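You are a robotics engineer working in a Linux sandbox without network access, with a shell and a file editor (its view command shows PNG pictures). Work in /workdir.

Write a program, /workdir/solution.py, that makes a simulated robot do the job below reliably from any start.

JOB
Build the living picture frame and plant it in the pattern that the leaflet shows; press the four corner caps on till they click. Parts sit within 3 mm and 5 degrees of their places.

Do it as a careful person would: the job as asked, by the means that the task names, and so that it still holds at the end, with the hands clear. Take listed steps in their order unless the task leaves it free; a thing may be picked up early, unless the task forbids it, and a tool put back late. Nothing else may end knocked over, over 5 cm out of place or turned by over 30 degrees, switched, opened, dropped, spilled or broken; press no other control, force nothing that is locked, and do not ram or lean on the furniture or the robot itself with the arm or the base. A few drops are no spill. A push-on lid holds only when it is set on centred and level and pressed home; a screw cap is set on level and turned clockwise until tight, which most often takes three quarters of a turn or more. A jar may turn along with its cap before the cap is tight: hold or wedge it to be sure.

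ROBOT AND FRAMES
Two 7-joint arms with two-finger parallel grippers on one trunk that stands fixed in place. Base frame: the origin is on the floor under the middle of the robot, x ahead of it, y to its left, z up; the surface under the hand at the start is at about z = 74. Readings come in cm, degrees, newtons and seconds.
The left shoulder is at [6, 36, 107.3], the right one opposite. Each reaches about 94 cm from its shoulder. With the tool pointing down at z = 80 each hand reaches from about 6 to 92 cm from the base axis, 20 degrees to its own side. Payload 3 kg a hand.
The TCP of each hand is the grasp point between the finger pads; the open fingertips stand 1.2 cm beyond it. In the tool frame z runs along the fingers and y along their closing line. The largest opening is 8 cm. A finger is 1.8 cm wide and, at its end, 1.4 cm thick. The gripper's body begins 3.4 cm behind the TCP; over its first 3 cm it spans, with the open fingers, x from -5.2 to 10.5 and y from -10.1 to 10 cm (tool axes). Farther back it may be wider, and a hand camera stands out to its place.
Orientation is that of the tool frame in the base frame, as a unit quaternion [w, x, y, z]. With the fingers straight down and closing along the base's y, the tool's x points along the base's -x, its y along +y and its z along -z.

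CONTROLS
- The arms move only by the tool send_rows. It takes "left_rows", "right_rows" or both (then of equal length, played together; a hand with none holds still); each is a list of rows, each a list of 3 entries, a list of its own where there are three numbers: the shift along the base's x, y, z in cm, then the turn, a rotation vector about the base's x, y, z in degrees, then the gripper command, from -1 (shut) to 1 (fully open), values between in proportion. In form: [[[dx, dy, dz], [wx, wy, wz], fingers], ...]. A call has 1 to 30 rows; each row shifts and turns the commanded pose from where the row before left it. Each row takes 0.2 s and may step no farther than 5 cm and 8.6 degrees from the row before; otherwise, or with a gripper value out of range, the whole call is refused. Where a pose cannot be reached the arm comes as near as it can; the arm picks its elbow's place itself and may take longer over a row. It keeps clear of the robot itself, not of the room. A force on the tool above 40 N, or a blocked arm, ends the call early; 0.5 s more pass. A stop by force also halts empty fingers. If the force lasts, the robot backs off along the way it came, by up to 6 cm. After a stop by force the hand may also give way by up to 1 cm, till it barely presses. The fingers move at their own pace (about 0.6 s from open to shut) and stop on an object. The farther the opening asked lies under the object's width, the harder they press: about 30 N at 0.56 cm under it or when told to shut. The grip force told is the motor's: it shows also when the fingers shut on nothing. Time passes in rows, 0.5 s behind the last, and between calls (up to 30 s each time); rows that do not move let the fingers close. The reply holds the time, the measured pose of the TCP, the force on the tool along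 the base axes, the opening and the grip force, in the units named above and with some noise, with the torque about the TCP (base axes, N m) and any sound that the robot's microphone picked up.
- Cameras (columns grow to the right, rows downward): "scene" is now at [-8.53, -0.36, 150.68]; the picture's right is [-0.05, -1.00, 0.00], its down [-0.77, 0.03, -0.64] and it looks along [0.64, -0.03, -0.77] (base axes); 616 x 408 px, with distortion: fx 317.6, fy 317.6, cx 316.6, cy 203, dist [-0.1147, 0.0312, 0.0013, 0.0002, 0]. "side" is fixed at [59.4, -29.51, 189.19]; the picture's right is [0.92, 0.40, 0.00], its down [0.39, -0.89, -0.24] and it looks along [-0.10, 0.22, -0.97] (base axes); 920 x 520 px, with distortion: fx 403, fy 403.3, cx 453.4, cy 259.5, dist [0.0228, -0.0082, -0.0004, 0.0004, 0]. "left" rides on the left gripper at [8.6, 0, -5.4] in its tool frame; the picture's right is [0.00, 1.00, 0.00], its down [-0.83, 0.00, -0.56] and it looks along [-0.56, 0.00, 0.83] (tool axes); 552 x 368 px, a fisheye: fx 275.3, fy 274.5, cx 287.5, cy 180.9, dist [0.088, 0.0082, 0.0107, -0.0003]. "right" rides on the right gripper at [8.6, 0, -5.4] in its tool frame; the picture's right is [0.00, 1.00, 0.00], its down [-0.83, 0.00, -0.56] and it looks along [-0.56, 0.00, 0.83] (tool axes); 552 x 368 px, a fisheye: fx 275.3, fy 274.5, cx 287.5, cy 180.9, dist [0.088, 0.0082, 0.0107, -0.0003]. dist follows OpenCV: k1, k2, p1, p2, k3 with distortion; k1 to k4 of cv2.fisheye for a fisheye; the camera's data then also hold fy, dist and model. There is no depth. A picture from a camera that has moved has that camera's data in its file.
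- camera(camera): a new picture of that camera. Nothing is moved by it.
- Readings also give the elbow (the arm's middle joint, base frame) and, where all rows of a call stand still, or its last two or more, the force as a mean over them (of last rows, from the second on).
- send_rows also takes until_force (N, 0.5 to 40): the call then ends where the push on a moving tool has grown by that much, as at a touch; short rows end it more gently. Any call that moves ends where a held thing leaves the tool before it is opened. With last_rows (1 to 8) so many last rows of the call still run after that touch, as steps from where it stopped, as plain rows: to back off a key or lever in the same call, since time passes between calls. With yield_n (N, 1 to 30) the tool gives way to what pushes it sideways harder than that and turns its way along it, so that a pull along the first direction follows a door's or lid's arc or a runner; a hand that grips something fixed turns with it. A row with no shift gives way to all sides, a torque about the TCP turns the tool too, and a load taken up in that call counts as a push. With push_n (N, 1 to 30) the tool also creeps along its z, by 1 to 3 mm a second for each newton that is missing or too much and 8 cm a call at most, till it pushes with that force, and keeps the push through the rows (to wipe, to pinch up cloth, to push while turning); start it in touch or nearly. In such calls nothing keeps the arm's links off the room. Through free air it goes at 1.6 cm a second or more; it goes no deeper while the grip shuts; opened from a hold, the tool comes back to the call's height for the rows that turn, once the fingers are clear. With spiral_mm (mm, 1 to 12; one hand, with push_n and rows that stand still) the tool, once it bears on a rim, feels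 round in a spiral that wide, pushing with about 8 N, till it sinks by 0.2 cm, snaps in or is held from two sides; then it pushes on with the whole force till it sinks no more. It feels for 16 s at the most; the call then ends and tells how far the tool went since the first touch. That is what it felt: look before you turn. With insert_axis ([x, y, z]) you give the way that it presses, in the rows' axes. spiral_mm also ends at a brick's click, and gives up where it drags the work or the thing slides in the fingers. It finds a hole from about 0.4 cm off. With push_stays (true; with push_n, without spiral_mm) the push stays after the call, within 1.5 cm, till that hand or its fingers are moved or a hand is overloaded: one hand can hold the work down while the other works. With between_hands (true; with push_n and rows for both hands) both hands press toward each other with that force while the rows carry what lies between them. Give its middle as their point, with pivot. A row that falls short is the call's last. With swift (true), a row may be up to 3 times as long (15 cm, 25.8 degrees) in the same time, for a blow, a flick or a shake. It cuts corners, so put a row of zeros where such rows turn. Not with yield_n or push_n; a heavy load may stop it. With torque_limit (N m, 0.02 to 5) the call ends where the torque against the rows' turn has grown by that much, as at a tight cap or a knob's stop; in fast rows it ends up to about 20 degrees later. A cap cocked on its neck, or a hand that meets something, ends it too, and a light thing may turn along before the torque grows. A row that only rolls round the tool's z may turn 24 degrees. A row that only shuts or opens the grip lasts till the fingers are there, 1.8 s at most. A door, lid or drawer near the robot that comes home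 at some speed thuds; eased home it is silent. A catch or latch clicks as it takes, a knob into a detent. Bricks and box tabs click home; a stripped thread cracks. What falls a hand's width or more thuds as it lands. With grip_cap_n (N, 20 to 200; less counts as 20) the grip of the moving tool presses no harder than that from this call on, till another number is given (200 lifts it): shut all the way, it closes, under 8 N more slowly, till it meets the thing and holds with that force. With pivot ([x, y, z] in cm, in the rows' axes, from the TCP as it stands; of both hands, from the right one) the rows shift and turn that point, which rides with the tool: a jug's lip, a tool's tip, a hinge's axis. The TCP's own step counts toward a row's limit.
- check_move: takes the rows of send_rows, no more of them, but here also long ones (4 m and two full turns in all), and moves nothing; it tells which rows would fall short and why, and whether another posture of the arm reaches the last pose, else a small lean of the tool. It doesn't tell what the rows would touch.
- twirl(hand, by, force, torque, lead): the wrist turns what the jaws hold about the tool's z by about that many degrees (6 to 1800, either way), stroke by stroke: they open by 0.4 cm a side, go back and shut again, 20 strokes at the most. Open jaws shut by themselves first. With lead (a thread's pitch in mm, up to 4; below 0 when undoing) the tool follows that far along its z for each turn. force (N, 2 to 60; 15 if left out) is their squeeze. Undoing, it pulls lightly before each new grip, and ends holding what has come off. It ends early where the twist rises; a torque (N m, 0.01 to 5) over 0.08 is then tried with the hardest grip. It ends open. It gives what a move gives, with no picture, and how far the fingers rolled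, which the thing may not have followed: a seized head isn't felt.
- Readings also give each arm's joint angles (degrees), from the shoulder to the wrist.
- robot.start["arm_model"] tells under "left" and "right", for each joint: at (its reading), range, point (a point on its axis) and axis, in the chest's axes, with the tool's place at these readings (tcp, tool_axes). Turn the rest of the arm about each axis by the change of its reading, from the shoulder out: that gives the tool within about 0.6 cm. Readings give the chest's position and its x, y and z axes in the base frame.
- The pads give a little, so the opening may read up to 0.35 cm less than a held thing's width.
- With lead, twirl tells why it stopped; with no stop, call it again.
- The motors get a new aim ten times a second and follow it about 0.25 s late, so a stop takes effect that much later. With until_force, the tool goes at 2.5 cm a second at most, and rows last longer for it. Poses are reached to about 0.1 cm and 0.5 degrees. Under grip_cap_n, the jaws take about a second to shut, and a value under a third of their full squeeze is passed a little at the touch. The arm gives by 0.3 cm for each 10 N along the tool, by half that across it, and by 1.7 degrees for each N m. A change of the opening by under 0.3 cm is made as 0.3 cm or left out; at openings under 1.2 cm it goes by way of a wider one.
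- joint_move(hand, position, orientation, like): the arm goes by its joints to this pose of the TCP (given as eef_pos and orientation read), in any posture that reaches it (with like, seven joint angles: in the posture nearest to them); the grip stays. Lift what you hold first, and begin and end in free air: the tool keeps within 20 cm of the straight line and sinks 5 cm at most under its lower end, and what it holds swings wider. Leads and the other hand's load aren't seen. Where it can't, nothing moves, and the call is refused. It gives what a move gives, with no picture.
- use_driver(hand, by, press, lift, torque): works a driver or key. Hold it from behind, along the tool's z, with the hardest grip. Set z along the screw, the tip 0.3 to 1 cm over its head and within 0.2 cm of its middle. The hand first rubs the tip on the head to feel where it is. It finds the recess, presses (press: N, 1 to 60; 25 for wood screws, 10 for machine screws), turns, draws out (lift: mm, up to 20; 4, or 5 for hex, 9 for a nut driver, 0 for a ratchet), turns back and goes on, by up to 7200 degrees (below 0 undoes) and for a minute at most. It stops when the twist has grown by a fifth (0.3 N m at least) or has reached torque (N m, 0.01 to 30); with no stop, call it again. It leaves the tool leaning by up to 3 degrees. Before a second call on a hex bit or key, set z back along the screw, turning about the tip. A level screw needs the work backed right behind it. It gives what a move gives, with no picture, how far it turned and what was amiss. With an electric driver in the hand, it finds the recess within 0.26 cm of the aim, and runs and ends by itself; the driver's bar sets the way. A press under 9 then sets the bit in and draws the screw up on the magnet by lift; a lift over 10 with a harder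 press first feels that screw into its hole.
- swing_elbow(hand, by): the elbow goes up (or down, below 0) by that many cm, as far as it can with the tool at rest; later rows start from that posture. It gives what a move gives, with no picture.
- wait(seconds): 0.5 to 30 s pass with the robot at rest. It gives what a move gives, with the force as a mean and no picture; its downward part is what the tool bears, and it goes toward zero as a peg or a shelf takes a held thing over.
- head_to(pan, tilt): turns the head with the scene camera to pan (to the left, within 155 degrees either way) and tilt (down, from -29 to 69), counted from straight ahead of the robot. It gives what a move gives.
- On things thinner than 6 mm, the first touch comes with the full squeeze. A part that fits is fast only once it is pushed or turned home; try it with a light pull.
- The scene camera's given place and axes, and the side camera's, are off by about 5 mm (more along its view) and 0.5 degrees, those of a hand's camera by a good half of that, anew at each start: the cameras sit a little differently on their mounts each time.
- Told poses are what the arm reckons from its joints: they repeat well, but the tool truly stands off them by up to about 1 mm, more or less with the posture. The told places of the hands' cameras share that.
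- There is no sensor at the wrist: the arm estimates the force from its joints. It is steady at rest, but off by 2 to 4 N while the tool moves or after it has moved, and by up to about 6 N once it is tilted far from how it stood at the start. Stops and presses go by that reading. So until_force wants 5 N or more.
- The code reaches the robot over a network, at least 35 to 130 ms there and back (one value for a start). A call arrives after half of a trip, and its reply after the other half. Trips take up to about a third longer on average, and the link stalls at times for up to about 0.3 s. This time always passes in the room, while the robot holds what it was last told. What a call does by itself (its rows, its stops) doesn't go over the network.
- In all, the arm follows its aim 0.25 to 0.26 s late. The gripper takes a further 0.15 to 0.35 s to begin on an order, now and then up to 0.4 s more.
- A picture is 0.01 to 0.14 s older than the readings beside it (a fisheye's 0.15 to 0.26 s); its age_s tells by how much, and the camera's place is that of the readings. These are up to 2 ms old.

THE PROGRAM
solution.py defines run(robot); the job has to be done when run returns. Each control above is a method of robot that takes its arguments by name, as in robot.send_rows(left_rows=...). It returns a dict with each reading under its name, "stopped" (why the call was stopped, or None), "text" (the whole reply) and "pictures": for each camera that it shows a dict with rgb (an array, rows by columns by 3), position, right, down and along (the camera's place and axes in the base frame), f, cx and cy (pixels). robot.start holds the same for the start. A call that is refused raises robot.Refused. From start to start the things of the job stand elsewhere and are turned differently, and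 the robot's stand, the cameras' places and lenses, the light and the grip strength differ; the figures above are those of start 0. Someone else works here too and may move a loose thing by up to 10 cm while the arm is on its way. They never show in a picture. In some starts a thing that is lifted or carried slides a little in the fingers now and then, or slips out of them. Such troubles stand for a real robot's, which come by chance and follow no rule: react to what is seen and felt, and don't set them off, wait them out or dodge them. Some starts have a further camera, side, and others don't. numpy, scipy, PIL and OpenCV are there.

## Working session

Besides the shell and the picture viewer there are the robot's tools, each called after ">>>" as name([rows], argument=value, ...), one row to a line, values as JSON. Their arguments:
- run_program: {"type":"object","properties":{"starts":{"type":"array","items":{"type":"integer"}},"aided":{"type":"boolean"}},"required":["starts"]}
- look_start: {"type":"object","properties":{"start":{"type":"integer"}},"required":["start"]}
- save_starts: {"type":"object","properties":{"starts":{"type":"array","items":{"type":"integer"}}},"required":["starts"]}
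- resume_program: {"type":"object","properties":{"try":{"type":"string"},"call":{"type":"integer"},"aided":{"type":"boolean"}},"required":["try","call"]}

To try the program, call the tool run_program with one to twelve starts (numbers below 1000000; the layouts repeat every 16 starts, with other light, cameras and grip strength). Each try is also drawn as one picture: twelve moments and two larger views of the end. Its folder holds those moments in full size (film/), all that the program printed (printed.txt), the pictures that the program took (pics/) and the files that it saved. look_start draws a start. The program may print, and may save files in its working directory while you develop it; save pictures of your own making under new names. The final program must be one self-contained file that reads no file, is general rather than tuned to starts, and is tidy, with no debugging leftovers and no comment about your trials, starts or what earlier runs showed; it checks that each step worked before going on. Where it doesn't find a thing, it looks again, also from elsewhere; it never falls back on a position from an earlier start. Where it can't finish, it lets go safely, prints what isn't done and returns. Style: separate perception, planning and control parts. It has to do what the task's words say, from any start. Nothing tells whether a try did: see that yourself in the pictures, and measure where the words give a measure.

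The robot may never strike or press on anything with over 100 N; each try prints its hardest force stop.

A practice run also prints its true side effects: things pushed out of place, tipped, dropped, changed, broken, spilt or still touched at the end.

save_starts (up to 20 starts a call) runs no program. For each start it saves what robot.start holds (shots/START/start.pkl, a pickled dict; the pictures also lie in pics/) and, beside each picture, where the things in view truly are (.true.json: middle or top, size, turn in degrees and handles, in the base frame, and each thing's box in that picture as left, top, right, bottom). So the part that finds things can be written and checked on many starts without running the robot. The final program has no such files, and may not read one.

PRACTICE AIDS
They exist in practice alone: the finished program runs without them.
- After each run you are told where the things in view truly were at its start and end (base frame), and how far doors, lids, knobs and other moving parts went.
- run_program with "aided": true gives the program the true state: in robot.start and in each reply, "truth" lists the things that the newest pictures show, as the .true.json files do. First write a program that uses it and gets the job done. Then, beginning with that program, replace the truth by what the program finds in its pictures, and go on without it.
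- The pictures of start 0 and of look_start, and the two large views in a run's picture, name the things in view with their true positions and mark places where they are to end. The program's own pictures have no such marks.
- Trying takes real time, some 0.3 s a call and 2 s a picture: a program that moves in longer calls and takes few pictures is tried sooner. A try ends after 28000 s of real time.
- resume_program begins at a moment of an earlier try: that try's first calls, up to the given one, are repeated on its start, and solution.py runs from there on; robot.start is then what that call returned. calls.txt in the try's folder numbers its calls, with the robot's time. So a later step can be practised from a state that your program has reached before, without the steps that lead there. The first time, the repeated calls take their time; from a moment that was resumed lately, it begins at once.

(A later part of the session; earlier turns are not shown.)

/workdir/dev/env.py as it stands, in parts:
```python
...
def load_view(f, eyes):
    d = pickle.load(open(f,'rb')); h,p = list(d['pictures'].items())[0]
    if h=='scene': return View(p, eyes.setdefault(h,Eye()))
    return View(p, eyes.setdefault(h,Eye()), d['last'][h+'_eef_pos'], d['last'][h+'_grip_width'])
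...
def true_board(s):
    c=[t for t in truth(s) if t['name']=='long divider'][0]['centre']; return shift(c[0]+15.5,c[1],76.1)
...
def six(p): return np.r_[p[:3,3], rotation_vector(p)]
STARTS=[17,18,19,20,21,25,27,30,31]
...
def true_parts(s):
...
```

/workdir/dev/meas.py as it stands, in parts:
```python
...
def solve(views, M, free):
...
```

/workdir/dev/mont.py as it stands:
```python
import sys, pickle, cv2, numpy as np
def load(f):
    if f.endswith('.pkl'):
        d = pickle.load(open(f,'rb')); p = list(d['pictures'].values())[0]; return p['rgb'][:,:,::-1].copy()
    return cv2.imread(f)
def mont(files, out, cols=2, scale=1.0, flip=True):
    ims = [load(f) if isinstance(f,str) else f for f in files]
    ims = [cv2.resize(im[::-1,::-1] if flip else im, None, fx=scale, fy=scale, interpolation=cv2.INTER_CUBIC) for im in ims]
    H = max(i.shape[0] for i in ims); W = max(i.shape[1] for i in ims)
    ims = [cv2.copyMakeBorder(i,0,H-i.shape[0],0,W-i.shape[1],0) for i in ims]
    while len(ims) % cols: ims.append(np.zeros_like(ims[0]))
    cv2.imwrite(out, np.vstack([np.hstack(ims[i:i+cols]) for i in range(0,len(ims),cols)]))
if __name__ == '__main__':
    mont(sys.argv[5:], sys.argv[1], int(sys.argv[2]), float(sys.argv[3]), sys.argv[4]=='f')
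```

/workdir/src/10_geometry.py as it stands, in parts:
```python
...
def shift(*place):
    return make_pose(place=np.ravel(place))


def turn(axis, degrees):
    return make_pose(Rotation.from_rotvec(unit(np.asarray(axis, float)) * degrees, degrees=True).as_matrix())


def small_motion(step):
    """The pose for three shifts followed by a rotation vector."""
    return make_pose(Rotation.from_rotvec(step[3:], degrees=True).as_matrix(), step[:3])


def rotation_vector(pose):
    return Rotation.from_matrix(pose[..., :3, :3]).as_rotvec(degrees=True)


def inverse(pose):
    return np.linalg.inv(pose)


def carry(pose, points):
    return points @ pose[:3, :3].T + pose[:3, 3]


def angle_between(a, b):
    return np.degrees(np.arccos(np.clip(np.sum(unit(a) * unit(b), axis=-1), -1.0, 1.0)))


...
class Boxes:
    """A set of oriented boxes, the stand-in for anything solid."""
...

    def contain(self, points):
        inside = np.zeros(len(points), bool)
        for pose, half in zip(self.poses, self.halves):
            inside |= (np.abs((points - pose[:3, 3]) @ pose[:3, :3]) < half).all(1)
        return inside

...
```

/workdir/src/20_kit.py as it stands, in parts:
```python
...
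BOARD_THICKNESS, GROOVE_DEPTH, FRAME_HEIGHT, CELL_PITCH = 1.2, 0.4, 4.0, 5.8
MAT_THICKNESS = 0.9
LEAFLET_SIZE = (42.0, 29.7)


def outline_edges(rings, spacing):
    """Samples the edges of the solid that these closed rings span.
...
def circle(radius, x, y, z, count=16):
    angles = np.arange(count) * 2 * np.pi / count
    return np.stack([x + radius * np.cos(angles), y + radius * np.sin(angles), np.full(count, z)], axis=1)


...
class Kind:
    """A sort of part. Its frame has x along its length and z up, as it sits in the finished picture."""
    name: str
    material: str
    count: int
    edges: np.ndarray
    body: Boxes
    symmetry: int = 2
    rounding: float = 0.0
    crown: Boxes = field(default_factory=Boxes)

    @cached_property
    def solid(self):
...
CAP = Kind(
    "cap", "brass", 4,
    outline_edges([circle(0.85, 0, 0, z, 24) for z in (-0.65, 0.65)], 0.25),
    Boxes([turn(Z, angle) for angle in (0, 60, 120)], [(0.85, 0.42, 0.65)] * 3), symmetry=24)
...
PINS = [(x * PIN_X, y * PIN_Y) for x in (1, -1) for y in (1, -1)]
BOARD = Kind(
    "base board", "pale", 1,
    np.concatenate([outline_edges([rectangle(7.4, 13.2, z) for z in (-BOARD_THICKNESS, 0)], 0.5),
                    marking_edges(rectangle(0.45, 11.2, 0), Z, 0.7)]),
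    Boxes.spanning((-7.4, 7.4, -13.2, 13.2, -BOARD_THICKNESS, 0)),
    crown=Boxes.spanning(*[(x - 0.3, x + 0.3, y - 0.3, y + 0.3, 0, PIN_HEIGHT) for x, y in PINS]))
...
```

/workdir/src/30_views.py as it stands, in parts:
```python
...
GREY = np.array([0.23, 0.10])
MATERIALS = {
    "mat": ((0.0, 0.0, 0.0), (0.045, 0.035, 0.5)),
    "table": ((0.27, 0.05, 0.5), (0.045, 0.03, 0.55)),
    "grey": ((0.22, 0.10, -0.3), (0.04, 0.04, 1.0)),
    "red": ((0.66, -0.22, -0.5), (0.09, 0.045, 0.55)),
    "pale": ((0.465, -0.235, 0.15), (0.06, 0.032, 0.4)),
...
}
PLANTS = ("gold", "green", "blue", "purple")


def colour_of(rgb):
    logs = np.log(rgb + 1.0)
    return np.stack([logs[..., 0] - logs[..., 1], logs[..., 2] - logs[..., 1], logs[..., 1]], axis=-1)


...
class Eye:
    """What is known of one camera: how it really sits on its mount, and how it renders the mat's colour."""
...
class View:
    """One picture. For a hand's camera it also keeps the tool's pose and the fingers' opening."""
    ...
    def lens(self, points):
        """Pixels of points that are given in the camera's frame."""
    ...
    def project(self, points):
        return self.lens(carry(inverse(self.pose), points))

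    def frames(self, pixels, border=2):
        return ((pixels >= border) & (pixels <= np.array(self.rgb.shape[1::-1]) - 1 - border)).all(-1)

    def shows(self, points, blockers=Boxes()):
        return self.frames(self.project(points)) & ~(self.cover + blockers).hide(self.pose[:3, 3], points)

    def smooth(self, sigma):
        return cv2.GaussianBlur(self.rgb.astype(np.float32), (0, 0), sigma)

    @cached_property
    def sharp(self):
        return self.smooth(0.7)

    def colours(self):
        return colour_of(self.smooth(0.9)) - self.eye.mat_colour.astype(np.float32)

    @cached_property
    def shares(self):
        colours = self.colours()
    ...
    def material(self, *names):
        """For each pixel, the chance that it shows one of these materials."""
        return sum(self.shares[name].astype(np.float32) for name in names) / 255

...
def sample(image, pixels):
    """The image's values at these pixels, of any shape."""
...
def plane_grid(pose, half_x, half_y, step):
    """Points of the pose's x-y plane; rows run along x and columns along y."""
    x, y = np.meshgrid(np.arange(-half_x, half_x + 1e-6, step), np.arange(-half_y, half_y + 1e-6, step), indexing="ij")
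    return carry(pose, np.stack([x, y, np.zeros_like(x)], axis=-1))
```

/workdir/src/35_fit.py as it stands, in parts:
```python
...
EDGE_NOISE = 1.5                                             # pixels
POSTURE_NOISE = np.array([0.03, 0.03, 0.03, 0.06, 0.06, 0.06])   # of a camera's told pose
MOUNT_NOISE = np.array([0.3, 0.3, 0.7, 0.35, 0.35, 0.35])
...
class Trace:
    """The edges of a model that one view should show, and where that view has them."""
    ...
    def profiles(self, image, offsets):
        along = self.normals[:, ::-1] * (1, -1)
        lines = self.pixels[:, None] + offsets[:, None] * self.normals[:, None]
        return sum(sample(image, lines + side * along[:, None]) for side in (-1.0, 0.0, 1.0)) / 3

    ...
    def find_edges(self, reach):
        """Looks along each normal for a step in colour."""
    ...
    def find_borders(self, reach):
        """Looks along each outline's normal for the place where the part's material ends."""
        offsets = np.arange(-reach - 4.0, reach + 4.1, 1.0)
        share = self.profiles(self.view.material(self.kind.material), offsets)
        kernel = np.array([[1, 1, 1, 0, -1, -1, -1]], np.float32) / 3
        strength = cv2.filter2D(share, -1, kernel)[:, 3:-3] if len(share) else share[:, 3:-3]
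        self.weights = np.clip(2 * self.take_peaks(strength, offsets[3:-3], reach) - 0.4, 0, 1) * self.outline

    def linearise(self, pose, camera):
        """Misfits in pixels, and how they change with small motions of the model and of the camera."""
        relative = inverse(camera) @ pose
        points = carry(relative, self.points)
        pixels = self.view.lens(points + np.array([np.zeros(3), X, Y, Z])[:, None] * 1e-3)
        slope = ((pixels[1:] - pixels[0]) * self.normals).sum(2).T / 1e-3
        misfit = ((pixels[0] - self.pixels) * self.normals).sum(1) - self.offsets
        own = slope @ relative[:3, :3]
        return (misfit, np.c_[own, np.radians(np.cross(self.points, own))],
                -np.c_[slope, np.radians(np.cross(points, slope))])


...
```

View /workdir/pics/a.png

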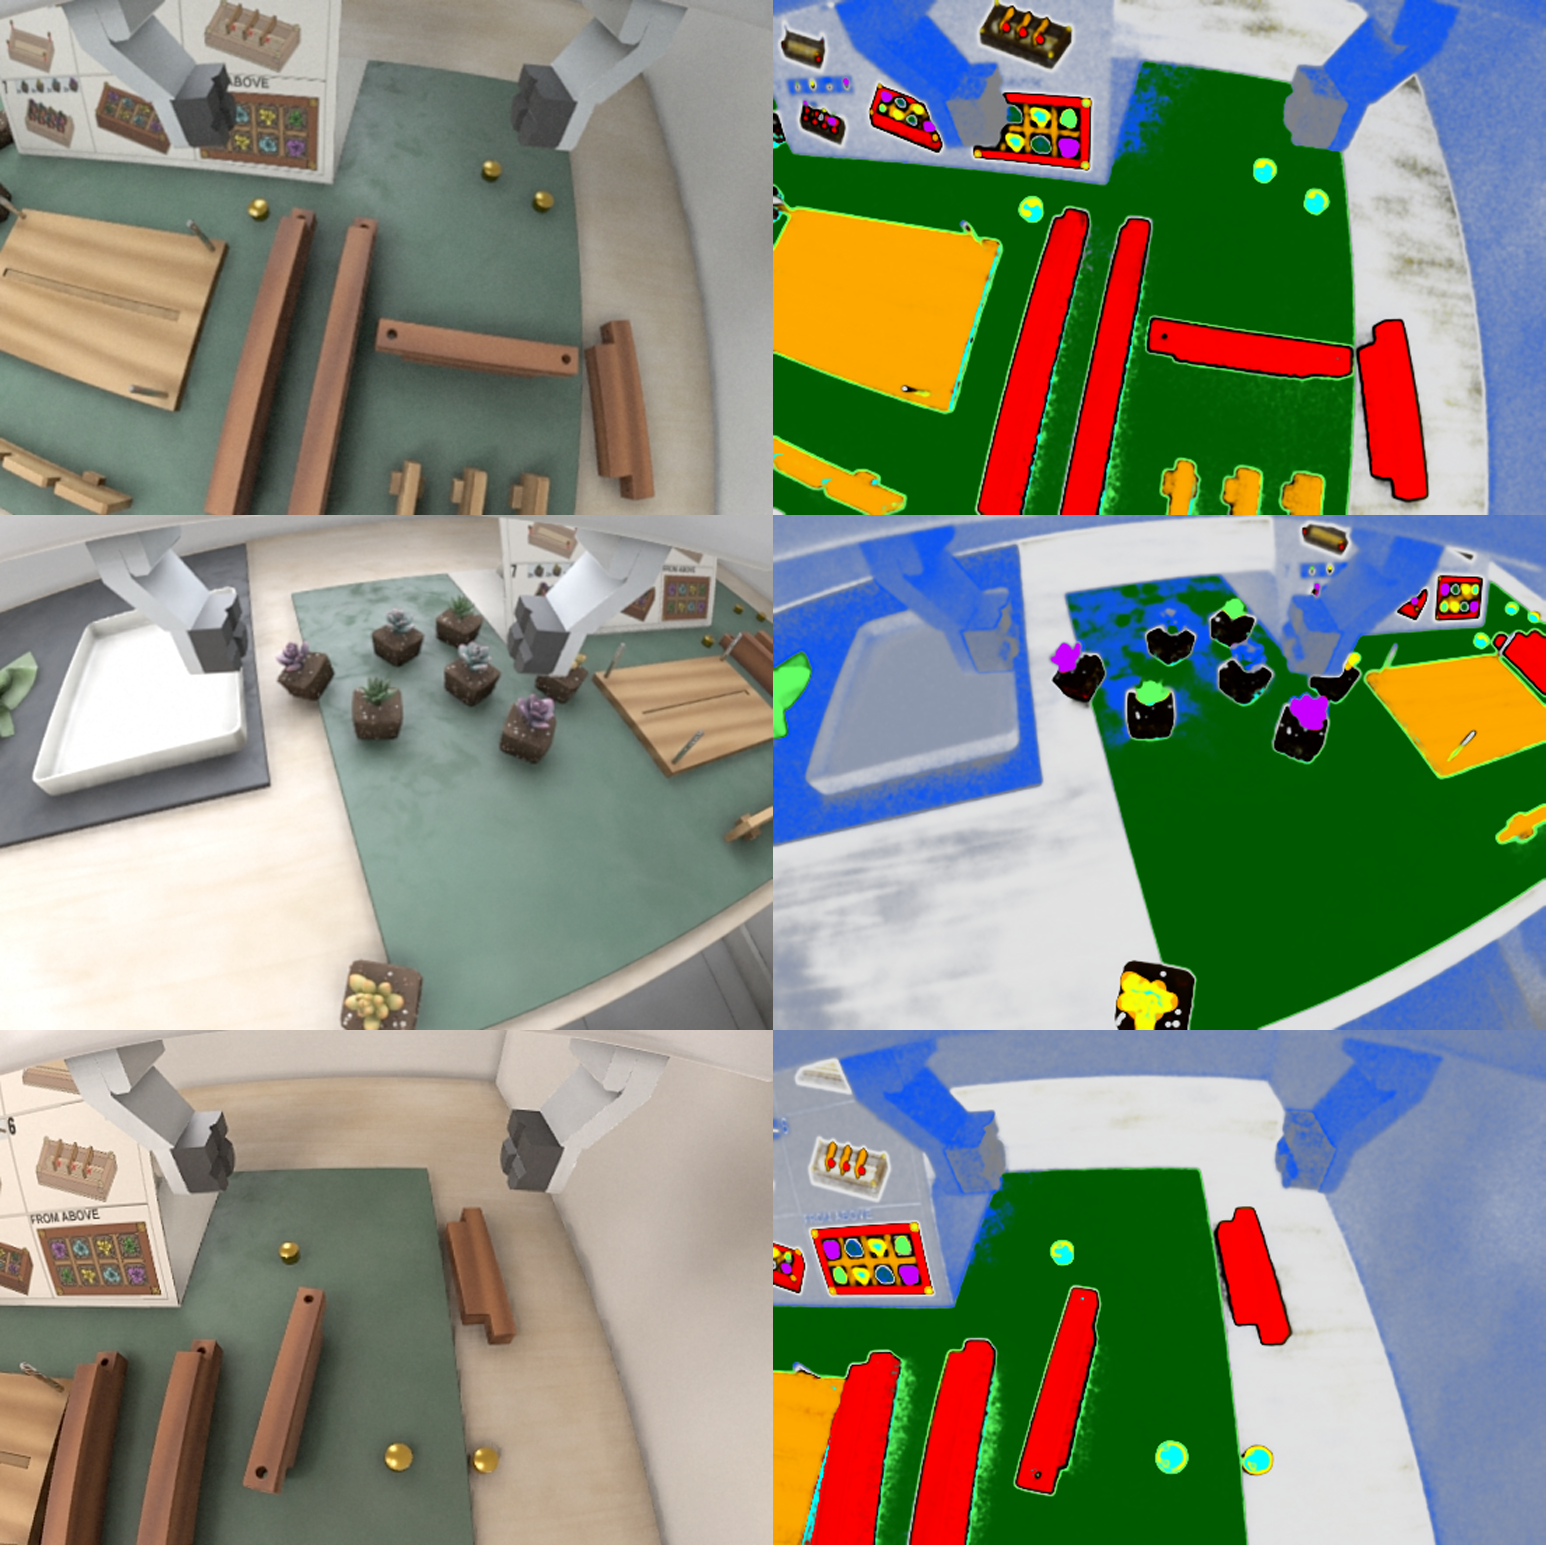

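```bash
cd /workdir && df -h /workdir | tail -1; ls runs/007_start0 | head -8; ls runs/007_start0/pics | head -4; cat > dev/t5.py <<'E'
from env import *
for s in range(16):
    d=pickle.load(open(f'shots/{s}/start.pkl','rb')); B=true_board(s)[:3,3]
    far=max(np.hypot(p[0,3]-6,abs(p[1,3])-36) for k,p,_,_ in true_parts(s))
    print(s,B,d['chest position'],d['head pan, tilt'],list(d['pictures']),np.array(d['left_eef_pos']),np.array(d['right_eef_pos']),'%.1f'%far)
for h in ('left','right'):
    print(h, d['arm_model'][h])
E
python3 dev/t5.py; grep -n "check" -A6 runs/003_start0/printed.txt | head -40; cat dev/ex1.py | head -30
```

```text
/dev/vda        252G  1.8G   80G   3% /
calls.txt
film
film.png
pics
printed.txt
snap000.pkl
snap001.pkl
snap002.pkl
000_left.json
000_left.png
000_right.json
000_right.png
0 [57.  -4.5 76.1] [-0.01, 0.01, 107.31] [-2.6, 50.5] ['scene', 'right', 'left', 'side'] [ 57.15  18.68 108.4 ] [ 52.81 -18.13 102.59] 70.1
1 [57.   5.5 76.1] [0.01, -0.0, 107.32] [7.9, 50.5] ['scene', 'right', 'left', 'side'] [ 52.35  35.1  107.05] [ 61.17 -17.43 101.9 ] 69.0
2 [62.   5.5 76.1] [0.01, 0.0, 107.3] [1.2, 47.7] ['scene', 'right', 'left', 'side'] [57.79 31.13 99.31] [ 57.75 -12.36 103.97] 75.1
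3 [57.   0.5 76.1] [0.0, 0.01, 107.29] [4.9, 49.4] ['scene', 'right', 'left', 'side'] [ 55.81  26.1  101.15] [ 53.48 -23.44 100.63] 71.4
4 [57.   5.5 76.1] [0.0, -0.01, 107.31] [9.5, 50.3] ['scene', 'right', 'left', 'side'] [ 58.06  30.65 101.17] [ 60.2  -17.64 101.65] 68.0
5 [62.   5.5 76.1] [-0.0, 0.02, 107.31] [7.0, 47.4] ['scene', 'right', 'left', 'side'] [60.76 32.78 99.15] [ 62.07 -21.93 108.76] 73.5
6 [67.   5.5 76.1] [-0.01, 0.01, 107.3] [2.1, 45.4] ['scene', 'right', 'left', 'side'] [ 58.66  28.5  105.79] [ 60.89 -26.03 106.65] 80.5
7 [67.  -9.5 76.1] [-0.0, -0.0, 107.31] [-8.9, 47.6] ['scene', 'right', 'left', 'side'] [ 60.24  28.57 105.4 ] [ 46.96 -28.09 100.38] 76.9
8 [62.   0.5 76.1] [-0.01, 0.01, 107.31] [-1.1, 50.4] ['scene', 'right', 'left', 'side'] [ 58.68  36.88 107.07] [ 52.39 -13.01 102.54] 74.0
9 [72.   0.5 76.1] [0.0, 0.0, 107.28] [1.8, 46.6] ['scene', 'right', 'left', 'side'] [ 58.92  22.49 104.5 ] [ 49.41 -21.49 101.25] 84.2
10 [52.  -9.5 76.1] [0.0, 0.01, 107.29] [-3.3, 51.5] ['scene', 'right', 'left', 'side'] [ 67.17  16.73 107.93] [ 48.7 -24.9 108.2] 66.4
11 [57.   0.5 76.1] [0.01, -0.0, 107.3] [-6.5, 62.3] ['scene', 'right', 'left', 'side'] [ 61.99  29.77 106.69] [ 60.82 -28.22 106.13] 67.1
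12 [67.  -4.5 76.1] [0.02, -0.02, 107.32] [-4.2, 47.9] ['scene', 'right', 'left', 'side'] [55.51 16.48 99.55] [ 58.05 -36.32 106.29] 77.3
13 [52.   0.5 76.1] [-0.0, 0.0, 107.29] [-2.1, 51.3] ['scene', 'right', 'left', 'side'] [ 61.24  25.83 100.68] [ 51.1  -13.02 107.18] 67.5
14 [67.   0.5 76.1] [0.0, 0.0, 107.3] [2.5, 45.1] ['scene', 'right', 'left', 'side'] [55.1  18.09 99.49] [ 53.55 -22.98 107.01] 79.5
15 [72.  -9.5 76.1] [0.0, 0.0, 107.31] [-4.7, 44.8] ['scene', 'right', 'left', 'side'] [ 58.77  21.53 103.57] [ 47.2  -20.44  99.58] 84.3
left {'at': [10.65, 2.0, 4.75, 121.5, -0.19, 56.53, 15.62], 'range': [[-164.0, 164.0], [-99.0, 99.0], [-164.0, 164.0], [6.0, 174.0], [-164.0, 164.0], [-33.0, 179.0], [-209.0, 119.0]], 'point': [[6.0, 36.0, 0.0], [6.0, 36.0, 0.0], [7.08, 35.8, 31.58], [15.03, 33.61, 31.29], [50.28, 23.86, 16.98], [50.28, 23.86, 16.98], [58.76, 21.5, 6.28]], 'axis': [[0.0, 0.0, -1.0], [0.1848, 0.9828, 0.0], [-0.0342, 0.0064, -0.9994], [0.2655, 0.9641, -0.0029], [-0.8036, 0.223, 0.5519], [0.2673, 0.9636, -0.0001], [0.0004, 0.0, 1.0]], 'slides': [False, False, False, False, False, False, False], 'tcp': [58.75, 21.5, -3.72], 'tool_axes': [[-1.0, -0.0021, 0.0004], [-0.0021, 1.0, 0.0], [-0.0004, 0.0, -1.0]]}
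right {'at': [13.72, -12.52, 6.95, 144.53, 2.04, 48.01, 19.16], 'range': [[-164.0, 164.0], [-99.0, 99.0], [-164.0, 164.0], [6.0, 174.0], [-164.0, 164.0], [-33.0, 179.0], [-209.0, 119.0]], 'point': [[6.0, -36.0, 0.0], [6.0, -36.0, 0.0], [-0.65, -37.62, 30.85], [6.88, -34.76, 32.62], [38.92, -23.33, 13.01], [38.92, -23.33, 13.01], [47.22, -20.44, 2.29]], 'axis': [[0.0, 0.0, 1.0], [-0.2371, 0.9715, 0.0], [-0.2106, -0.0514, 0.9762], [-0.3501, 0.9363, -0.0262], [0.7011, 0.2434, -0.6702], [-0.3278, 0.9447, 0.0002], [-0.0016, -0.0004, -1.0]], 'slides': [False, False, False, False, False, False, False], 'tcp': [47.2, -20.45, -7.71], 'tool_axes': [[-1.0, 0.0005, 0.0016], [0.0005, 1.0, -0.0004], [-0.0016, -0.0004, -1.0]]}
def run(robot):
    x = X(robot)
    r = x.move('left', [50, 35, 105], down())
    print(r['text']); print(list(r))
    x.move('right', [50, -10, 105], down())
    x.look('right', [76, -4.5, 86], 26, 0, -10)
    x.look('right', [73, -13, 81], 17, 0, -10)
    x.look('right', [73, 3, 81], 17, 0, -10)
    x.look('right', [76, -12, 88], 17, 0, -10)
    x.look('right', [76, 2, 88], 17, 0, -10)
    x.move('right', [55, -4.5, 100], down())
    x.look('right', [55, -4.5, 76], 24, 0, 20)
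    x.look('right', [50, -15, 78], 16, 0, 0)
    x.look('right', [42, -4.5, 77], 19, 0, 0)
    x.move('right', [45, -20, 95], down())
    x.look('right', [44, -27, 77], 17, 0, 0)
    x.look('right', [44, -40, 77], 17, 0, 0)
    x.look('right', [44, -36, 77], 17, -60, 0)
    x.look('right', [62, -40, 77], 18, -60, 0)
    x.look('right', [70, -40, 77], 25, 0, 10)
    x.look('left', [47, 22, 78], 17, 0, 0)
    x.look('left', [60, 17, 78], 20, 0, 10)
    x.look('left', [68, 30, 78], 18, 0, 10)
    x.snap('scene')
```

```bash
cd /workdir && python3 dev/mont.py pics/a.png 3 1 f runs/007_start0/snap0{00,01,04,05,08,09,11,12,14,16,20,21}.pkl
```

```text
(no output)
```

View /workdir/pics/a.png

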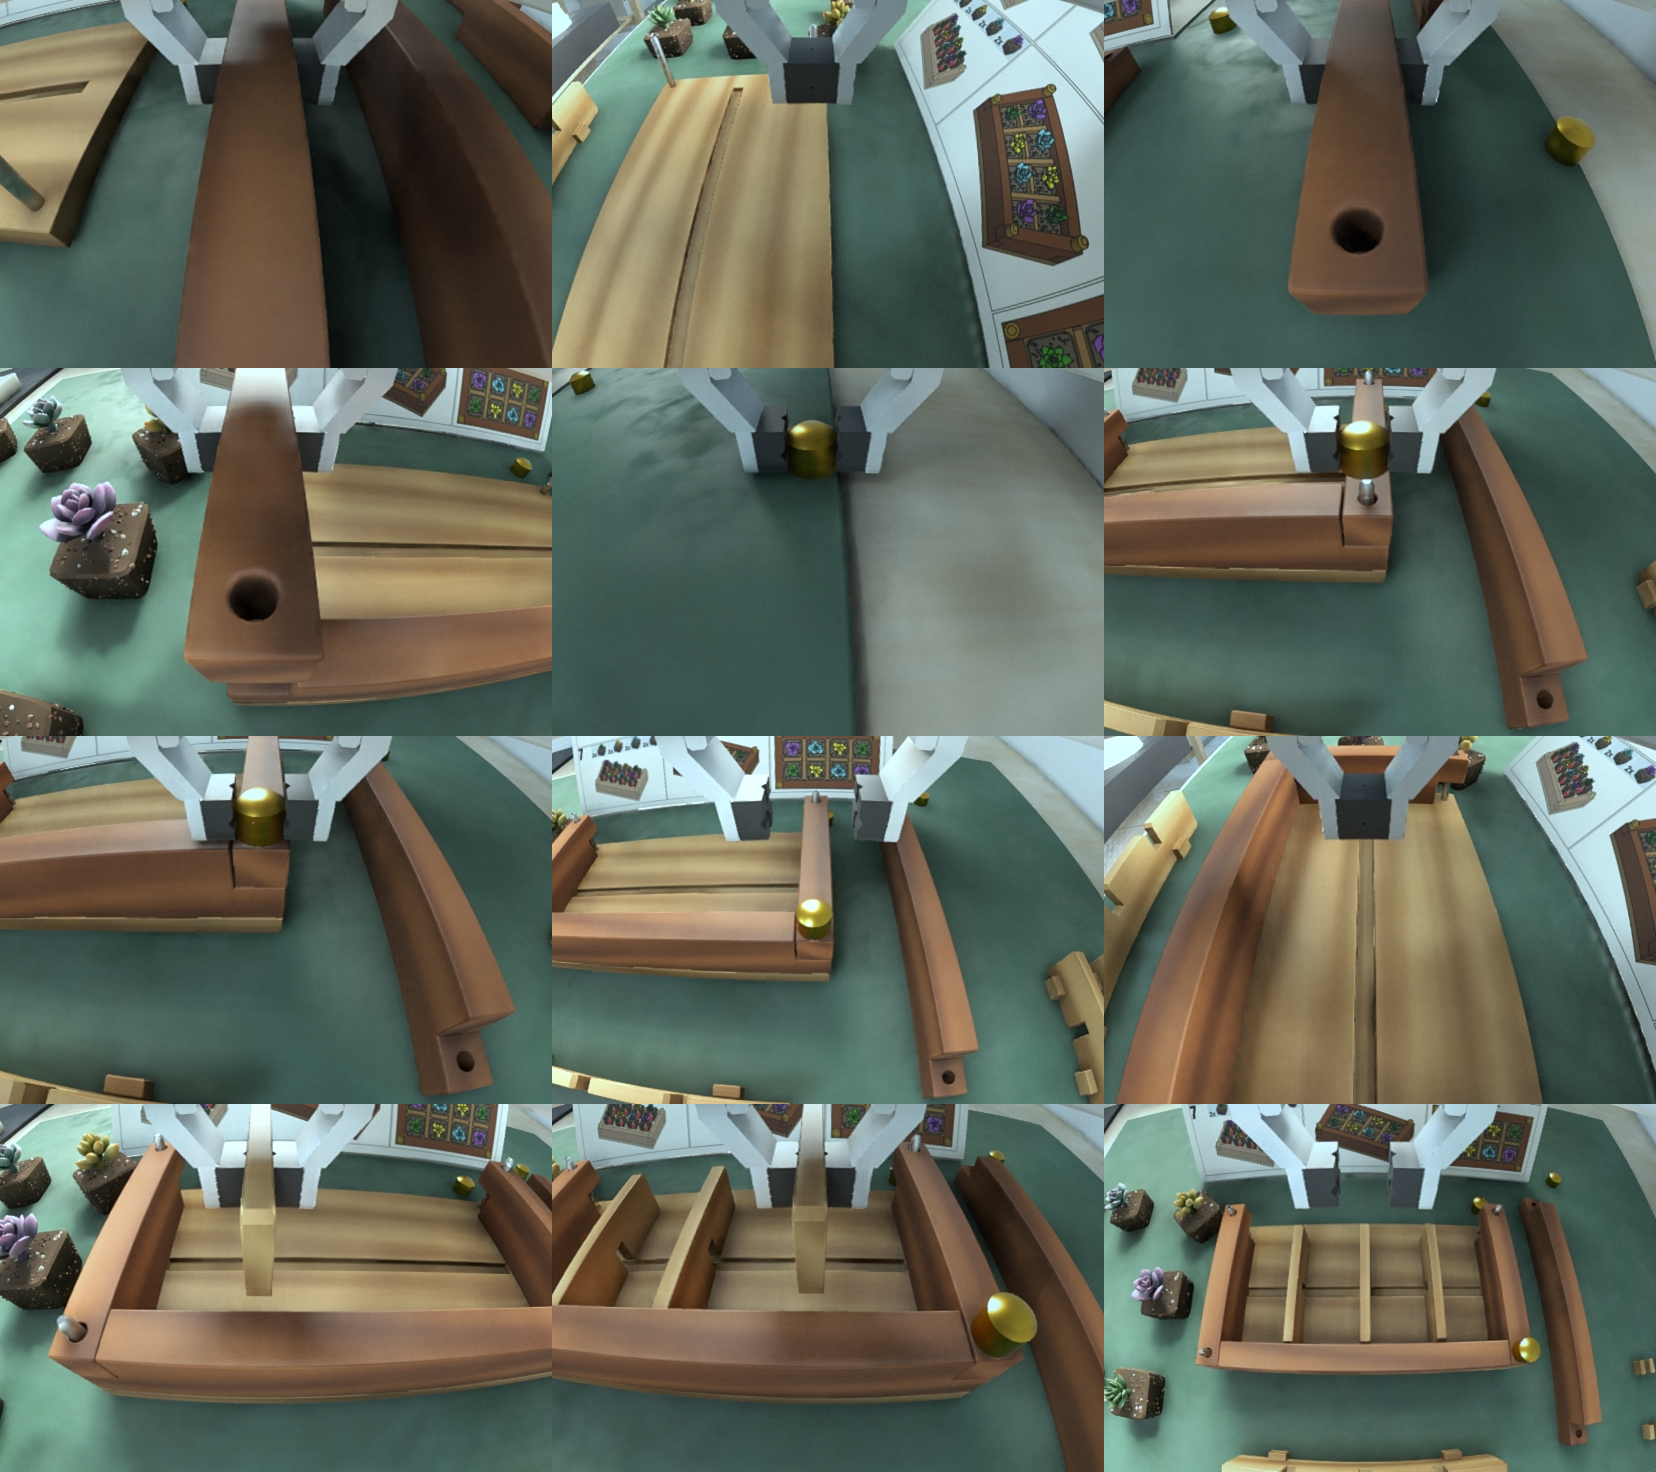

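```bash
cd /workdir && python3 - <<'E'
import re
s=open('src/10_geometry.py').read()
s=s.replace('''    def contain(self, points):''','''    def pieces(self, length):
        """The same solid, cut into boxes that are no longer than this."""
        poses, halves = [], []
        for pose, half in zip(self.poses, self.halves):
            counts = np.ceil(2 * half / length).astype(int)
            for index in np.ndindex(*counts):
                poses.append(pose @ shift((2 * np.array(index) + 1 - counts) * half / counts))
                halves.append(half / counts)
        return Boxes(poses, halves)

    def contain(self, points):''')
open('src/10_geometry.py','w').write(s)

s=open('src/30_views.py').read()
s=s.replace('''    def smooth(self, sigma):''','''    def silhouette(self, boxes):
        """The pixels that these boxes cover."""
        mask = np.zeros(self.rgb.shape[:2], np.uint8)
        for corners in self.project(boxes.pieces(5.0).corners()):
            if self.frames(corners, -60).any():
                cv2.fillConvexPoly(mask, cv2.convexHull(np.round(corners).astype(np.int32)), 1)
        return mask > 0

    @cached_property
    def unobstructed(self):
        return ~self.silhouette(self.cover)

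    def smooth(self, sigma):''')
s=s.replace('''PLANTS = ("gold", "green", "blue", "purple")''','''PLANTS = ("gold", "green", "blue", "purple")
BACKGROUND = ("mat", "table", "grey")''')
open('src/30_views.py','w').write(s)

s=open('src/20_kit.py').read()
s=s.replace('''    material: str
''','''    materials: tuple
''')
for m in ('red','pale','soil'): s=s.replace(f', "{m}", ',f', ("{m}",), ')
s=s.replace(', "brass", ',', ("brass", "gold"), ')
s=s.replace('''    outline_edges([circle(0.85, 0, 0, z, 24) for z in (-0.65, 0.65)], 0.25),''','''    outline_edges([circle(radius, 0, 0, z, 24) for radius, z in ((0.85, -0.65), (0.85, 0.5), (0.5, 0.7))], 0.25),''')
s=s.replace('''    @cached_property
    def twins(self):''','''    def height_above_ground(self, axes):
        return -(self.edges[:, 0] @ axes[2, :3]).min()

    @cached_property
    def twins(self):''')
open('src/20_kit.py','w').write(s)

s=open('src/35_fit.py').read()
s=s.replace('self.view.material(self.kind.material)','self.view.material(*self.kind.materials)')
a=s.index('    def linearise'); 
s=s[:a]+'''    def linearise(self, pose, pivot, camera):
        """Misfits in pixels, and how they change with small motions about the pivot and of the camera."""
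        points = carry(inverse(camera) @ pose, self.points)
        pixels = self.view.lens(points + np.array([np.zeros(3), X, Y, Z])[:, None] * 1e-3)
        slope = ((pixels[1:] - pixels[0]) * self.normals).sum(2).T / 1e-3
        misfit = ((pixels[0] - self.pixels) * self.normals).sum(1) - self.offsets
        own = slope @ camera[:3, :3].T @ pivot[:3, :3]
        arms = carry(inverse(pivot) @ pose, self.points)
        return misfit, np.c_[own, np.radians(np.cross(arms, own))], -np.c_[slope, np.radians(np.cross(points, slope))]

    def votes(self):
        """For each point of the outline: whether an edge lies there, and whether the material ends there."""
        self.find_edges(2.5)
        edge = self.weights * np.exp(-0.5 * (self.offsets / 1.2) ** 2)
        inside, outside = self.profiles(self.view.material(*self.kind.materials), np.array([-3.0, 3.0])).T
        return np.stack([edge * np.maximum(inside, 0.3), inside * (1 - outside)], axis=1)[self.outline]


def fit_pose(kind, guess, views, spread, borders=(), edges=(3.0, 1.5), blockers=Boxes(), pivot=None, calibrate=False):
    """Refines a pose, first on the material's borders and then on edges, within the reaches given in pixels.

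    The spread tells how far the guess may be off along and about the pivot's axes, which are the base
    frame's unless told otherwise. With calibrate, the mount of the views' camera is corrected as well.
    """
    pivot = shift(guess[:3, 3]) if pivot is None else pivot
    eye, pose, offset = views[0].eye, guess, inverse(pivot) @ guess
    noise = np.r_[spread, MOUNT_NOISE if calibrate else np.full(6, 1e-4), np.tile(POSTURE_NOISE, len(views))]
    state = np.zeros(len(noise))
    if calibrate:
        state[6:12] = np.r_[eye.correction[:3, 3], rotation_vector(eye.correction)]
    for finder, reach in [(Trace.find_borders, r) for r in borders] + [(Trace.find_edges, r) for r in edges]:
        traces = [Trace(kind, pose, view, blockers) for view in views]
        for trace in traces:
            finder(trace, reach)
        for tolerance in (reach, 0.6 * reach, 0.4 * reach):
            normal, pull = np.diag(noise ** -2.0), -state / noise ** 2
            for index, trace in enumerate(traces):
                own = np.arange(6) + 12 + 6 * index
                misfit, by_model, by_camera = trace.linearise(pose, pivot, trace.view.pose @ small_motion(state[own]))
                weights = trace.weights / (1 + (misfit / tolerance) ** 2) ** 2 / EDGE_NOISE ** 2
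                rows, columns = np.c_[by_model, by_camera, by_camera], np.r_[:12, own]
                normal[np.ix_(columns, columns)] += rows.T @ (rows * weights[:, None])
                pull[columns] -= rows.T @ (weights * misfit)
            step = np.linalg.solve(normal, pull)
            state += step
            pivot = pivot @ small_motion(step[:6])
            pose = pivot @ offset
            if calibrate:
                eye.correction = small_motion(state[6:12])
    return pose


def support(kind, pose, views, blockers=Boxes()):
    """How well the pictures bear a pose out, from 0 to 1. Little outline in view counts as little support."""
    votes = np.concatenate([Trace(kind, pose, view, blockers).votes() for view in views])
    return float(votes.mean(1).sum() / max(len(votes), 15))
'''
open('src/35_fit.py','w').write(s)
E
cat > src/40_bench.py <<'E'
# ======================================================================
# Perception: the workplace
# ======================================================================

SURFACE_HEIGHT = 74.0


def spot_board(view):
    """Rough poses of the base board, the best first: a patch of pale wood in a ring of green mat."""
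    step, level = 0.5, SURFACE_HEIGHT + MAT_THICKNESS + BOARD_THICKNESS
    grid = plane_grid(shift(62, 0, level), 45, 55, step)
    pixels = view.project(grid)
    redness = sample(view.colours(), pixels)[..., 0]
    redness = np.clip(redness - np.percentile(redness[view.frames(pixels)], 4), 0, 0.42)
    found = []
    for yaw in range(-40, 41, 5):
        x, y, _ = np.abs(np.moveaxis(plane_grid(turn(Z, -yaw), 20, 20, step), -1, 0))
        inside, ring = (x < 7) & (y < 13), (x < 11) & (y < 16.5) & ((x > 8.5) | (y > 14))
        score = cv2.filter2D(redness, -1, (inside / inside.sum() - ring / ring.sum()).astype(np.float32))
        found.append((score.max(), shift(grid.reshape(-1, 3)[score.argmax()]) @ turn(Z, yaw)))
    score, pose = max(found, key=lambda entry: entry[0])
    return pose if score > 0.17 else None


def learn_mat_colour(board, views):
    """Takes the greenest third of what lies round the board for the mat's colour in this camera."""
    points = plane_grid(board @ shift(0, 0, -BOARD_THICKNESS), 14, 20, 0.7).reshape(-1, 3)
    colours = np.concatenate([sample(colour_of(view.smooth(2.0)), view.project(points[view.shows(points)]))
                              for view in views])
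    green = colours[colours[:, 0] < np.percentile(colours[:, 0], 15) + 0.08]
    views[0].eye.mat_colour = np.median(green, axis=0)


def calibrate_on_board(guess, views):
    """The board's pose as this hand's camera sees it, or None; corrects the camera's mount on the way."""
    learn_mat_colour(guess, views)
    eye, results = views[0].eye, []
    for rise in (0.0, -1.0, 1.0):
        eye.correction = np.eye(4)
        pose = fit_pose(BOARD, shift(0, 0, rise) @ guess, views, (2, 2, 0.02, 0.05, 0.05, 5),
                        borders=(30, 18, 10, 6), edges=(), calibrate=True)
        pose = fit_pose(BOARD, pose, views, (1, 1, 1, 0.05, 0.05, 2), (5, 4), (3, 2, 1.5, 1.5), calibrate=True)
        results.append((support(BOARD, pose, views), pose, eye.correction))
    score, pose, eye.correction = max(results, key=lambda entry: entry[0])
    return pose if score > 0.65 else None


def ground_picture(views, grid, *materials):
    """For each point of a grid, the mean chance over the views that it shows these materials."""
    total, count = np.zeros(grid.shape[:2]), np.zeros(grid.shape[:2])
    for view in views:
        pixels = view.project(grid)
        seen = view.frames(pixels) * sample(view.unobstructed.astype(np.float32), pixels)
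        total += seen * sample(view.material(*materials), pixels)
        count += seen
    return total / np.maximum(count, 1)


def measure_mat(board, views):
    """The mat's extent in the board's frame, as x0, x1, y0, y1."""
    step, half_x, half_y = 0.25, 45, 65
    grid = plane_grid(board @ shift(0, 0, -BOARD_THICKNESS), half_x, half_y, step)
    green = cv2.morphologyEx(np.uint8(ground_picture(views, grid, "mat") > 0.4), cv2.MORPH_OPEN, np.ones((7, 7)))
    x, y = (np.flatnonzero(green.sum(axis) * step > 6) * step for axis in (1, 0))
    return x[0] - half_x, x[-1] - half_x, y[0] - half_y, y[-1] - half_y


def read_pattern(leaflet, view):
    """The plants of the leaflet's picture from above, far row first and each row from the left, or None."""
    step = 0.06
    grid = plane_grid(leaflet, LEAFLET_SIZE[1] / 2 + 2, LEAFLET_SIZE[0] / 2 + 2, step)[::-1, ::-1]
    pixels = view.project(grid)
    seen = view.frames(pixels) & (sample(view.unobstructed.astype(np.float32), pixels) > 0.5)
    wood = np.uint8(seen & (sample(view.material("red"), pixels) > 0.4))
    outlines, _ = cv2.findContours(cv2.morphologyEx(wood, cv2.MORPH_CLOSE, np.ones((13, 13))),
                                   cv2.RETR_EXTERNAL, cv2.CHAIN_APPROX_SIMPLE)
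    for outline in sorted(outlines, key=cv2.contourArea, reverse=True):
        left, top, width, height = cv2.boundingRect(outline)
        square_on = cv2.contourArea(outline) > 0.85 * width * height
        if not (square_on and width * step > 7 and 1.55 < width / height < 2.05):
            continue
        colours = sample(view.colours(), pixels)
        scale = np.array([height / 14.8, width / 26.4])
        plants = []
        for x, y in CELLS:
            row, column = np.array([top + height / 2, left + width / 2]) - scale * (x, y)
            patch = colours[int(row - scale[0]):int(row + scale[0]), int(column - scale[1]):int(column + scale[1])]
            plants.append(np.median(patch.reshape(-1, 3), axis=0))
        return name_plants(plants, PLANTS * 2)
    return None


def name_plants(colours, names):
    """Shares the names out among these colours of leaves, by their hue; None if they do not suit."""
    hues = np.array([MATERIALS[name][0][:2] for name in names]) - GREY
    misfit = angle_between((np.array(colours)[:, :2] - GREY)[:, None], hues[None])
    rows, columns = linear_sum_assignment(misfit)
    return [names[column] for column in columns] if misfit[rows, columns].max() < 50 else None


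class Bench:
    """What stays in place: the base board, the mat and table under it, the leaflet and the surroundings."""

    def __init__(self, board):
        self.board = board
        self.mat = (-20.0, 20.0, -30.0, 30.0)
        self.leaflet = board @ shift(LEAFLET_GAP, 0, -BOARD_THICKNESS) @ turn(Y, LEAFLET_LEAN - 90) \
            @ shift(LEAFLET_SIZE[1] / 2, 0, 0)
        self.stands = Boxes()

    @property
    def screen(self):
        return Boxes([self.leaflet @ shift(0, 0, -0.3)], [(LEAFLET_SIZE[1] / 2, LEAFLET_SIZE[0] / 2, 0.3)])

    def ground(self, points):
        """The height of the board, the mat or the table under each point."""
        x, y, _ = np.moveaxis(carry(inverse(self.board), points), -1, 0)
        on_mat = (x > self.mat[0]) & (x < self.mat[1]) & (y > self.mat[2]) & (y < self.mat[3])
        on_board = (np.abs(x) < BOARD.half[0]) & (np.abs(y) < BOARD.half[1])
        return self.board[2, 3] - BOARD_THICKNESS * ~on_board - MAT_THICKNESS * ~on_mat
E
python3 - <<'E'
s=open('/workdir/src/20_kit.py').read()
s=s.replace('LEAFLET_SIZE = (42.0, 29.7)\n','LEAFLET_SIZE, LEAFLET_GAP, LEAFLET_LEAN = (42.0, 29.7), 15.3, 30.0\n')
s=s.replace('BOARD = Kind(','CELLS = [(x * CELL_PITCH, y * CELL_PITCH) for x in (0.5, -0.5) for y in (1.5, 0.5, -0.5, -1.5)]\nBOARD = Kind(')
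open('/workdir/src/20_kit.py','w').write(s)
E
cat > dev/t1.py <<'E'
from env import *
out={}
for s in range(16):
    d=pickle.load(open(f'shots/{s}/start.pkl','rb')); v=View(d['pictures']['scene'],Eye()); g=spot_board(v)
    print(s, None if g is None else six(inverse(true_board(s))@g)[[0,1,5]], end=' | ')
print()
for s in STARTS:
    eyes={}; d=pickle.load(open(f'shots/{s%16}/start.pkl','rb')); g=spot_board(View(d['pictures']['scene'],Eye())); A=[]
    for h in 'LR':
        V=[load_view(f'runs/008_start{s}/cal{h}{i}.pkl',eyes) for i in range(4)]; t=time.time()
        b=calibrate_on_board(g,V)
        print(s,h,six(inverse(true_board(s))@b),six(V[0].eye.correction),np.array([support(BOARD,b,[v]) for v in V]),V[0].eye.mat_colour,'%.2f'%(time.time()-t))
        out[s,h]=(b,V[0].eye.correction,V[0].eye.mat_colour)
        A+=V+[load_view(f'runs/008_start{s}/sur{h}{i}.pkl',eyes) for i in range(4 if h=='R' else 3)]
    print('   ',measure_mat(b,A),read_pattern(Bench(b).leaflet,load_view(f'runs/008_start{s}/leaflet.pkl',eyes)))
pickle.dump(out,open('dev/cal.pkl','wb'))
E
python3 dev/t1.py
```

```text
0 [ 1.  -0.5  0. ] | 1 [0. 1. 0.] | 2 [0.  0.5 0. ] | 3 [-0.5  1.5  0. ] | 4 [-1.5 -1.   0. ] | 5 [0. 0. 0.] | 6 [-0.5  0.5  0. ] | 7 [-0.5 -1.   0. ] | 8 [0.5 0.  0. ] | 9 [-0.5  0.5  0. ] | 10 [ 0.  -0.5  0. ] | 11 [0. 0. 0.] | 12 [-0.5  0.5  0. ] | 13 [-1.5  0.5  0. ] | 14 [ 0. -1.  0.] | 15 [0.  0.5 0. ] | 
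17 L [-0.07 -0.08 -0.02 -0.01  0.06 -0.12] [-0.21  0.01  0.58 -0.23 -0.12  0.13] [0.91 0.96 0.87 0.96] [-0.24 -0.14  4.4 ] 0.53
17 R [-0.03  0.   -0.02  0.    0.06 -0.13] [ 0.14 -0.06 -0.75 -0.17  0.06 -0.07] [0.87 0.93 0.85 0.96] [-0.26 -0.14  4.16] 0.51
    (np.float64(-21.0), np.float64(34.5), np.float64(-44.75), np.float64(44.75)) ['purple', 'blue', 'gold', 'green', 'green', 'gold', 'blue', 'purple']
18 L [-0.03 -0.03 -0.06 -0.02  0.06 -0.07] [-0.04 -0.16 -0.82  0.13  0.22 -0.03] [0.9  0.96 0.76 0.97] [-0.15 -0.19  4.59] 0.48
18 R [ 0.05 -0.01 -0.07  0.    0.06 -0.  ] [ 0.06  0.01  0.1  -0.18  0.01 -0.07] [0.94 0.97 0.8  0.96] [-0.15 -0.19  4.68] 0.49
    (np.float64(-20.75), np.float64(34.5), np.float64(-44.75), np.float64(44.75)) ['purple', 'blue', 'gold', 'green', 'green', 'gold', 'blue', 'purple']
19 L [-0.01  0.03  0.06 -0.01  0.04 -0.02] [-0.05 -0.19 -0.65 -0.33 -0.03  0.02] [0.9  0.96 0.88 0.97] [-0.14 -0.23  4.36] 0.49
19 R [ 0.03  0.05 -0.03 -0.01  0.05  0.2 ] [-0.04  0.03 -0.36 -0.37  0.08  0.09] [0.91 0.97 0.9  0.97] [-0.14 -0.2   4.48] 0.49
    (np.float64(-21.0), np.float64(34.25), np.float64(-44.75), np.float64(44.75)) ['purple', 'blue', 'gold', 'green', 'green', 'gold', 'blue', 'purple']
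20 L [ 0.03  0.03  0.11 -0.02  0.06 -0.05] [ 0.03 -0.07 -0.5  -0.04  0.08 -0.03] [0.87 0.97 0.93 0.97] [-0.19 -0.16  4.49] 0.55
20 R [ 0.04  0.02  0.12  0.01  0.05 -0.19] [ 0.2  -0.13 -0.73 -0.04  0.05 -0.1 ] [0.89 0.97 0.94 0.96] [-0.2  -0.14  4.43] 0.55
    (np.float64(-21.0), np.float64(34.75), np.float64(-45.0), np.float64(44.75)) ['purple', 'blue', 'gold', 'green', 'green', 'gold', 'blue', 'purple']
21 L [ 0.02  0.09  0.02  0.01  0.06 -0.19] [-0.02  0.09 -0.47 -0.29 -0.09 -0.1 ] [0.9  0.96 0.85 0.97] [-0.18 -0.17  4.53] 0.50
21 R [ 0.02  0.05 -0.05  0.01  0.06 -0.01] [ 0.14  0.16 -0.19 -0.14 -0.08 -0.14] [0.94 0.98 0.87 0.96] [-0.21 -0.15  4.54] 0.49
    (np.float64(-20.75), np.float64(34.5), np.float64(-44.75), np.float64(44.75)) ['purple', 'blue', 'gold', 'green', 'green', 'gold', 'blue', 'purple']
25 L [-0.06  0.04 -0.14 -0.01  0.08  0.25] [ 0.12  0.07 -0.28 -0.19  0.09 -0.01] [0.91 0.96 0.88 0.97] [-0.18 -0.24  4.4 ] 0.51
25 R [-0.07 -0.04 -0.08 -0.    0.07 -0.2 ] [ 0.33  0.04  0.19  0.01  0.15 -0.02] [0.94 0.96 0.9  0.95] [-0.18 -0.21  4.47] 0.52
    (np.float64(-21.0), np.float64(34.5), np.float64(-44.75), np.float64(44.75)) ['purple', 'blue', 'gold', 'green', 'green', 'gold', 'blue', 'purple']
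27 L [ 0.04  0.02 -0.07 -0.02  0.04  0.11] [-0.06  0.02  0.66  0.    0.18  0.19] [0.89 0.95 0.58 0.95] [-0.21 -0.13  4.77] 0.53
27 R [ 0.09  0.08 -0.26  0.01  0.04 -0.16] [ 0.18  0.06 -0.53 -0.01  0.14 -0.05] [0.87 0.87 0.64 0.95] [-0.15 -0.16  4.83] 0.54
    (np.float64(-21.0), np.float64(34.75), np.float64(-44.75), np.float64(44.75)) ['purple', 'blue', 'gold', 'green', 'green', 'gold', 'blue', 'purple']
30 L [ 0.01  0.   -0.02 -0.    0.07  0.07] [ 0.22 -0.08 -0.64  0.04  0.07 -0.02] [0.87 0.96 0.77 0.96] [-0.21 -0.12  4.66] 0.53
30 R [0.01 0.03 0.06 0.   0.08 0.16] [ 0.13 -0.17 -0.03  0.05 -0.07 -0.08] [0.85 0.96 0.78 0.95] [-0.22 -0.13  4.74] 0.52
    (np.float64(-20.75), np.float64(34.25), np.float64(-44.75), np.float64(44.75)) ['purple', 'blue', 'gold', 'green', 'green', 'gold', 'blue', 'purple']
31 L [ 0.04  0.06 -0.01  0.01  0.06  0.02] [ 0.27 -0.09 -0.08 -0.28 -0.04 -0.19] [0.87 0.95 0.83 0.97] [-0.23 -0.15  4.73] 0.50
31 R [ 0.07  0.01 -0.13 -0.    0.05 -0.17] [-0.09  0.05 -0.02 -0.07  0.07 -0.1 ] [0.91 0.97 0.86 0.96] [-0.23 -0.16  4.56] 0.52
    (np.float64(-21.0), np.float64(34.5), np.float64(-44.75), np.float64(44.75)) ['purple', 'blue', 'gold', 'green', 'green', 'gold', 'blue', 'purple']
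```

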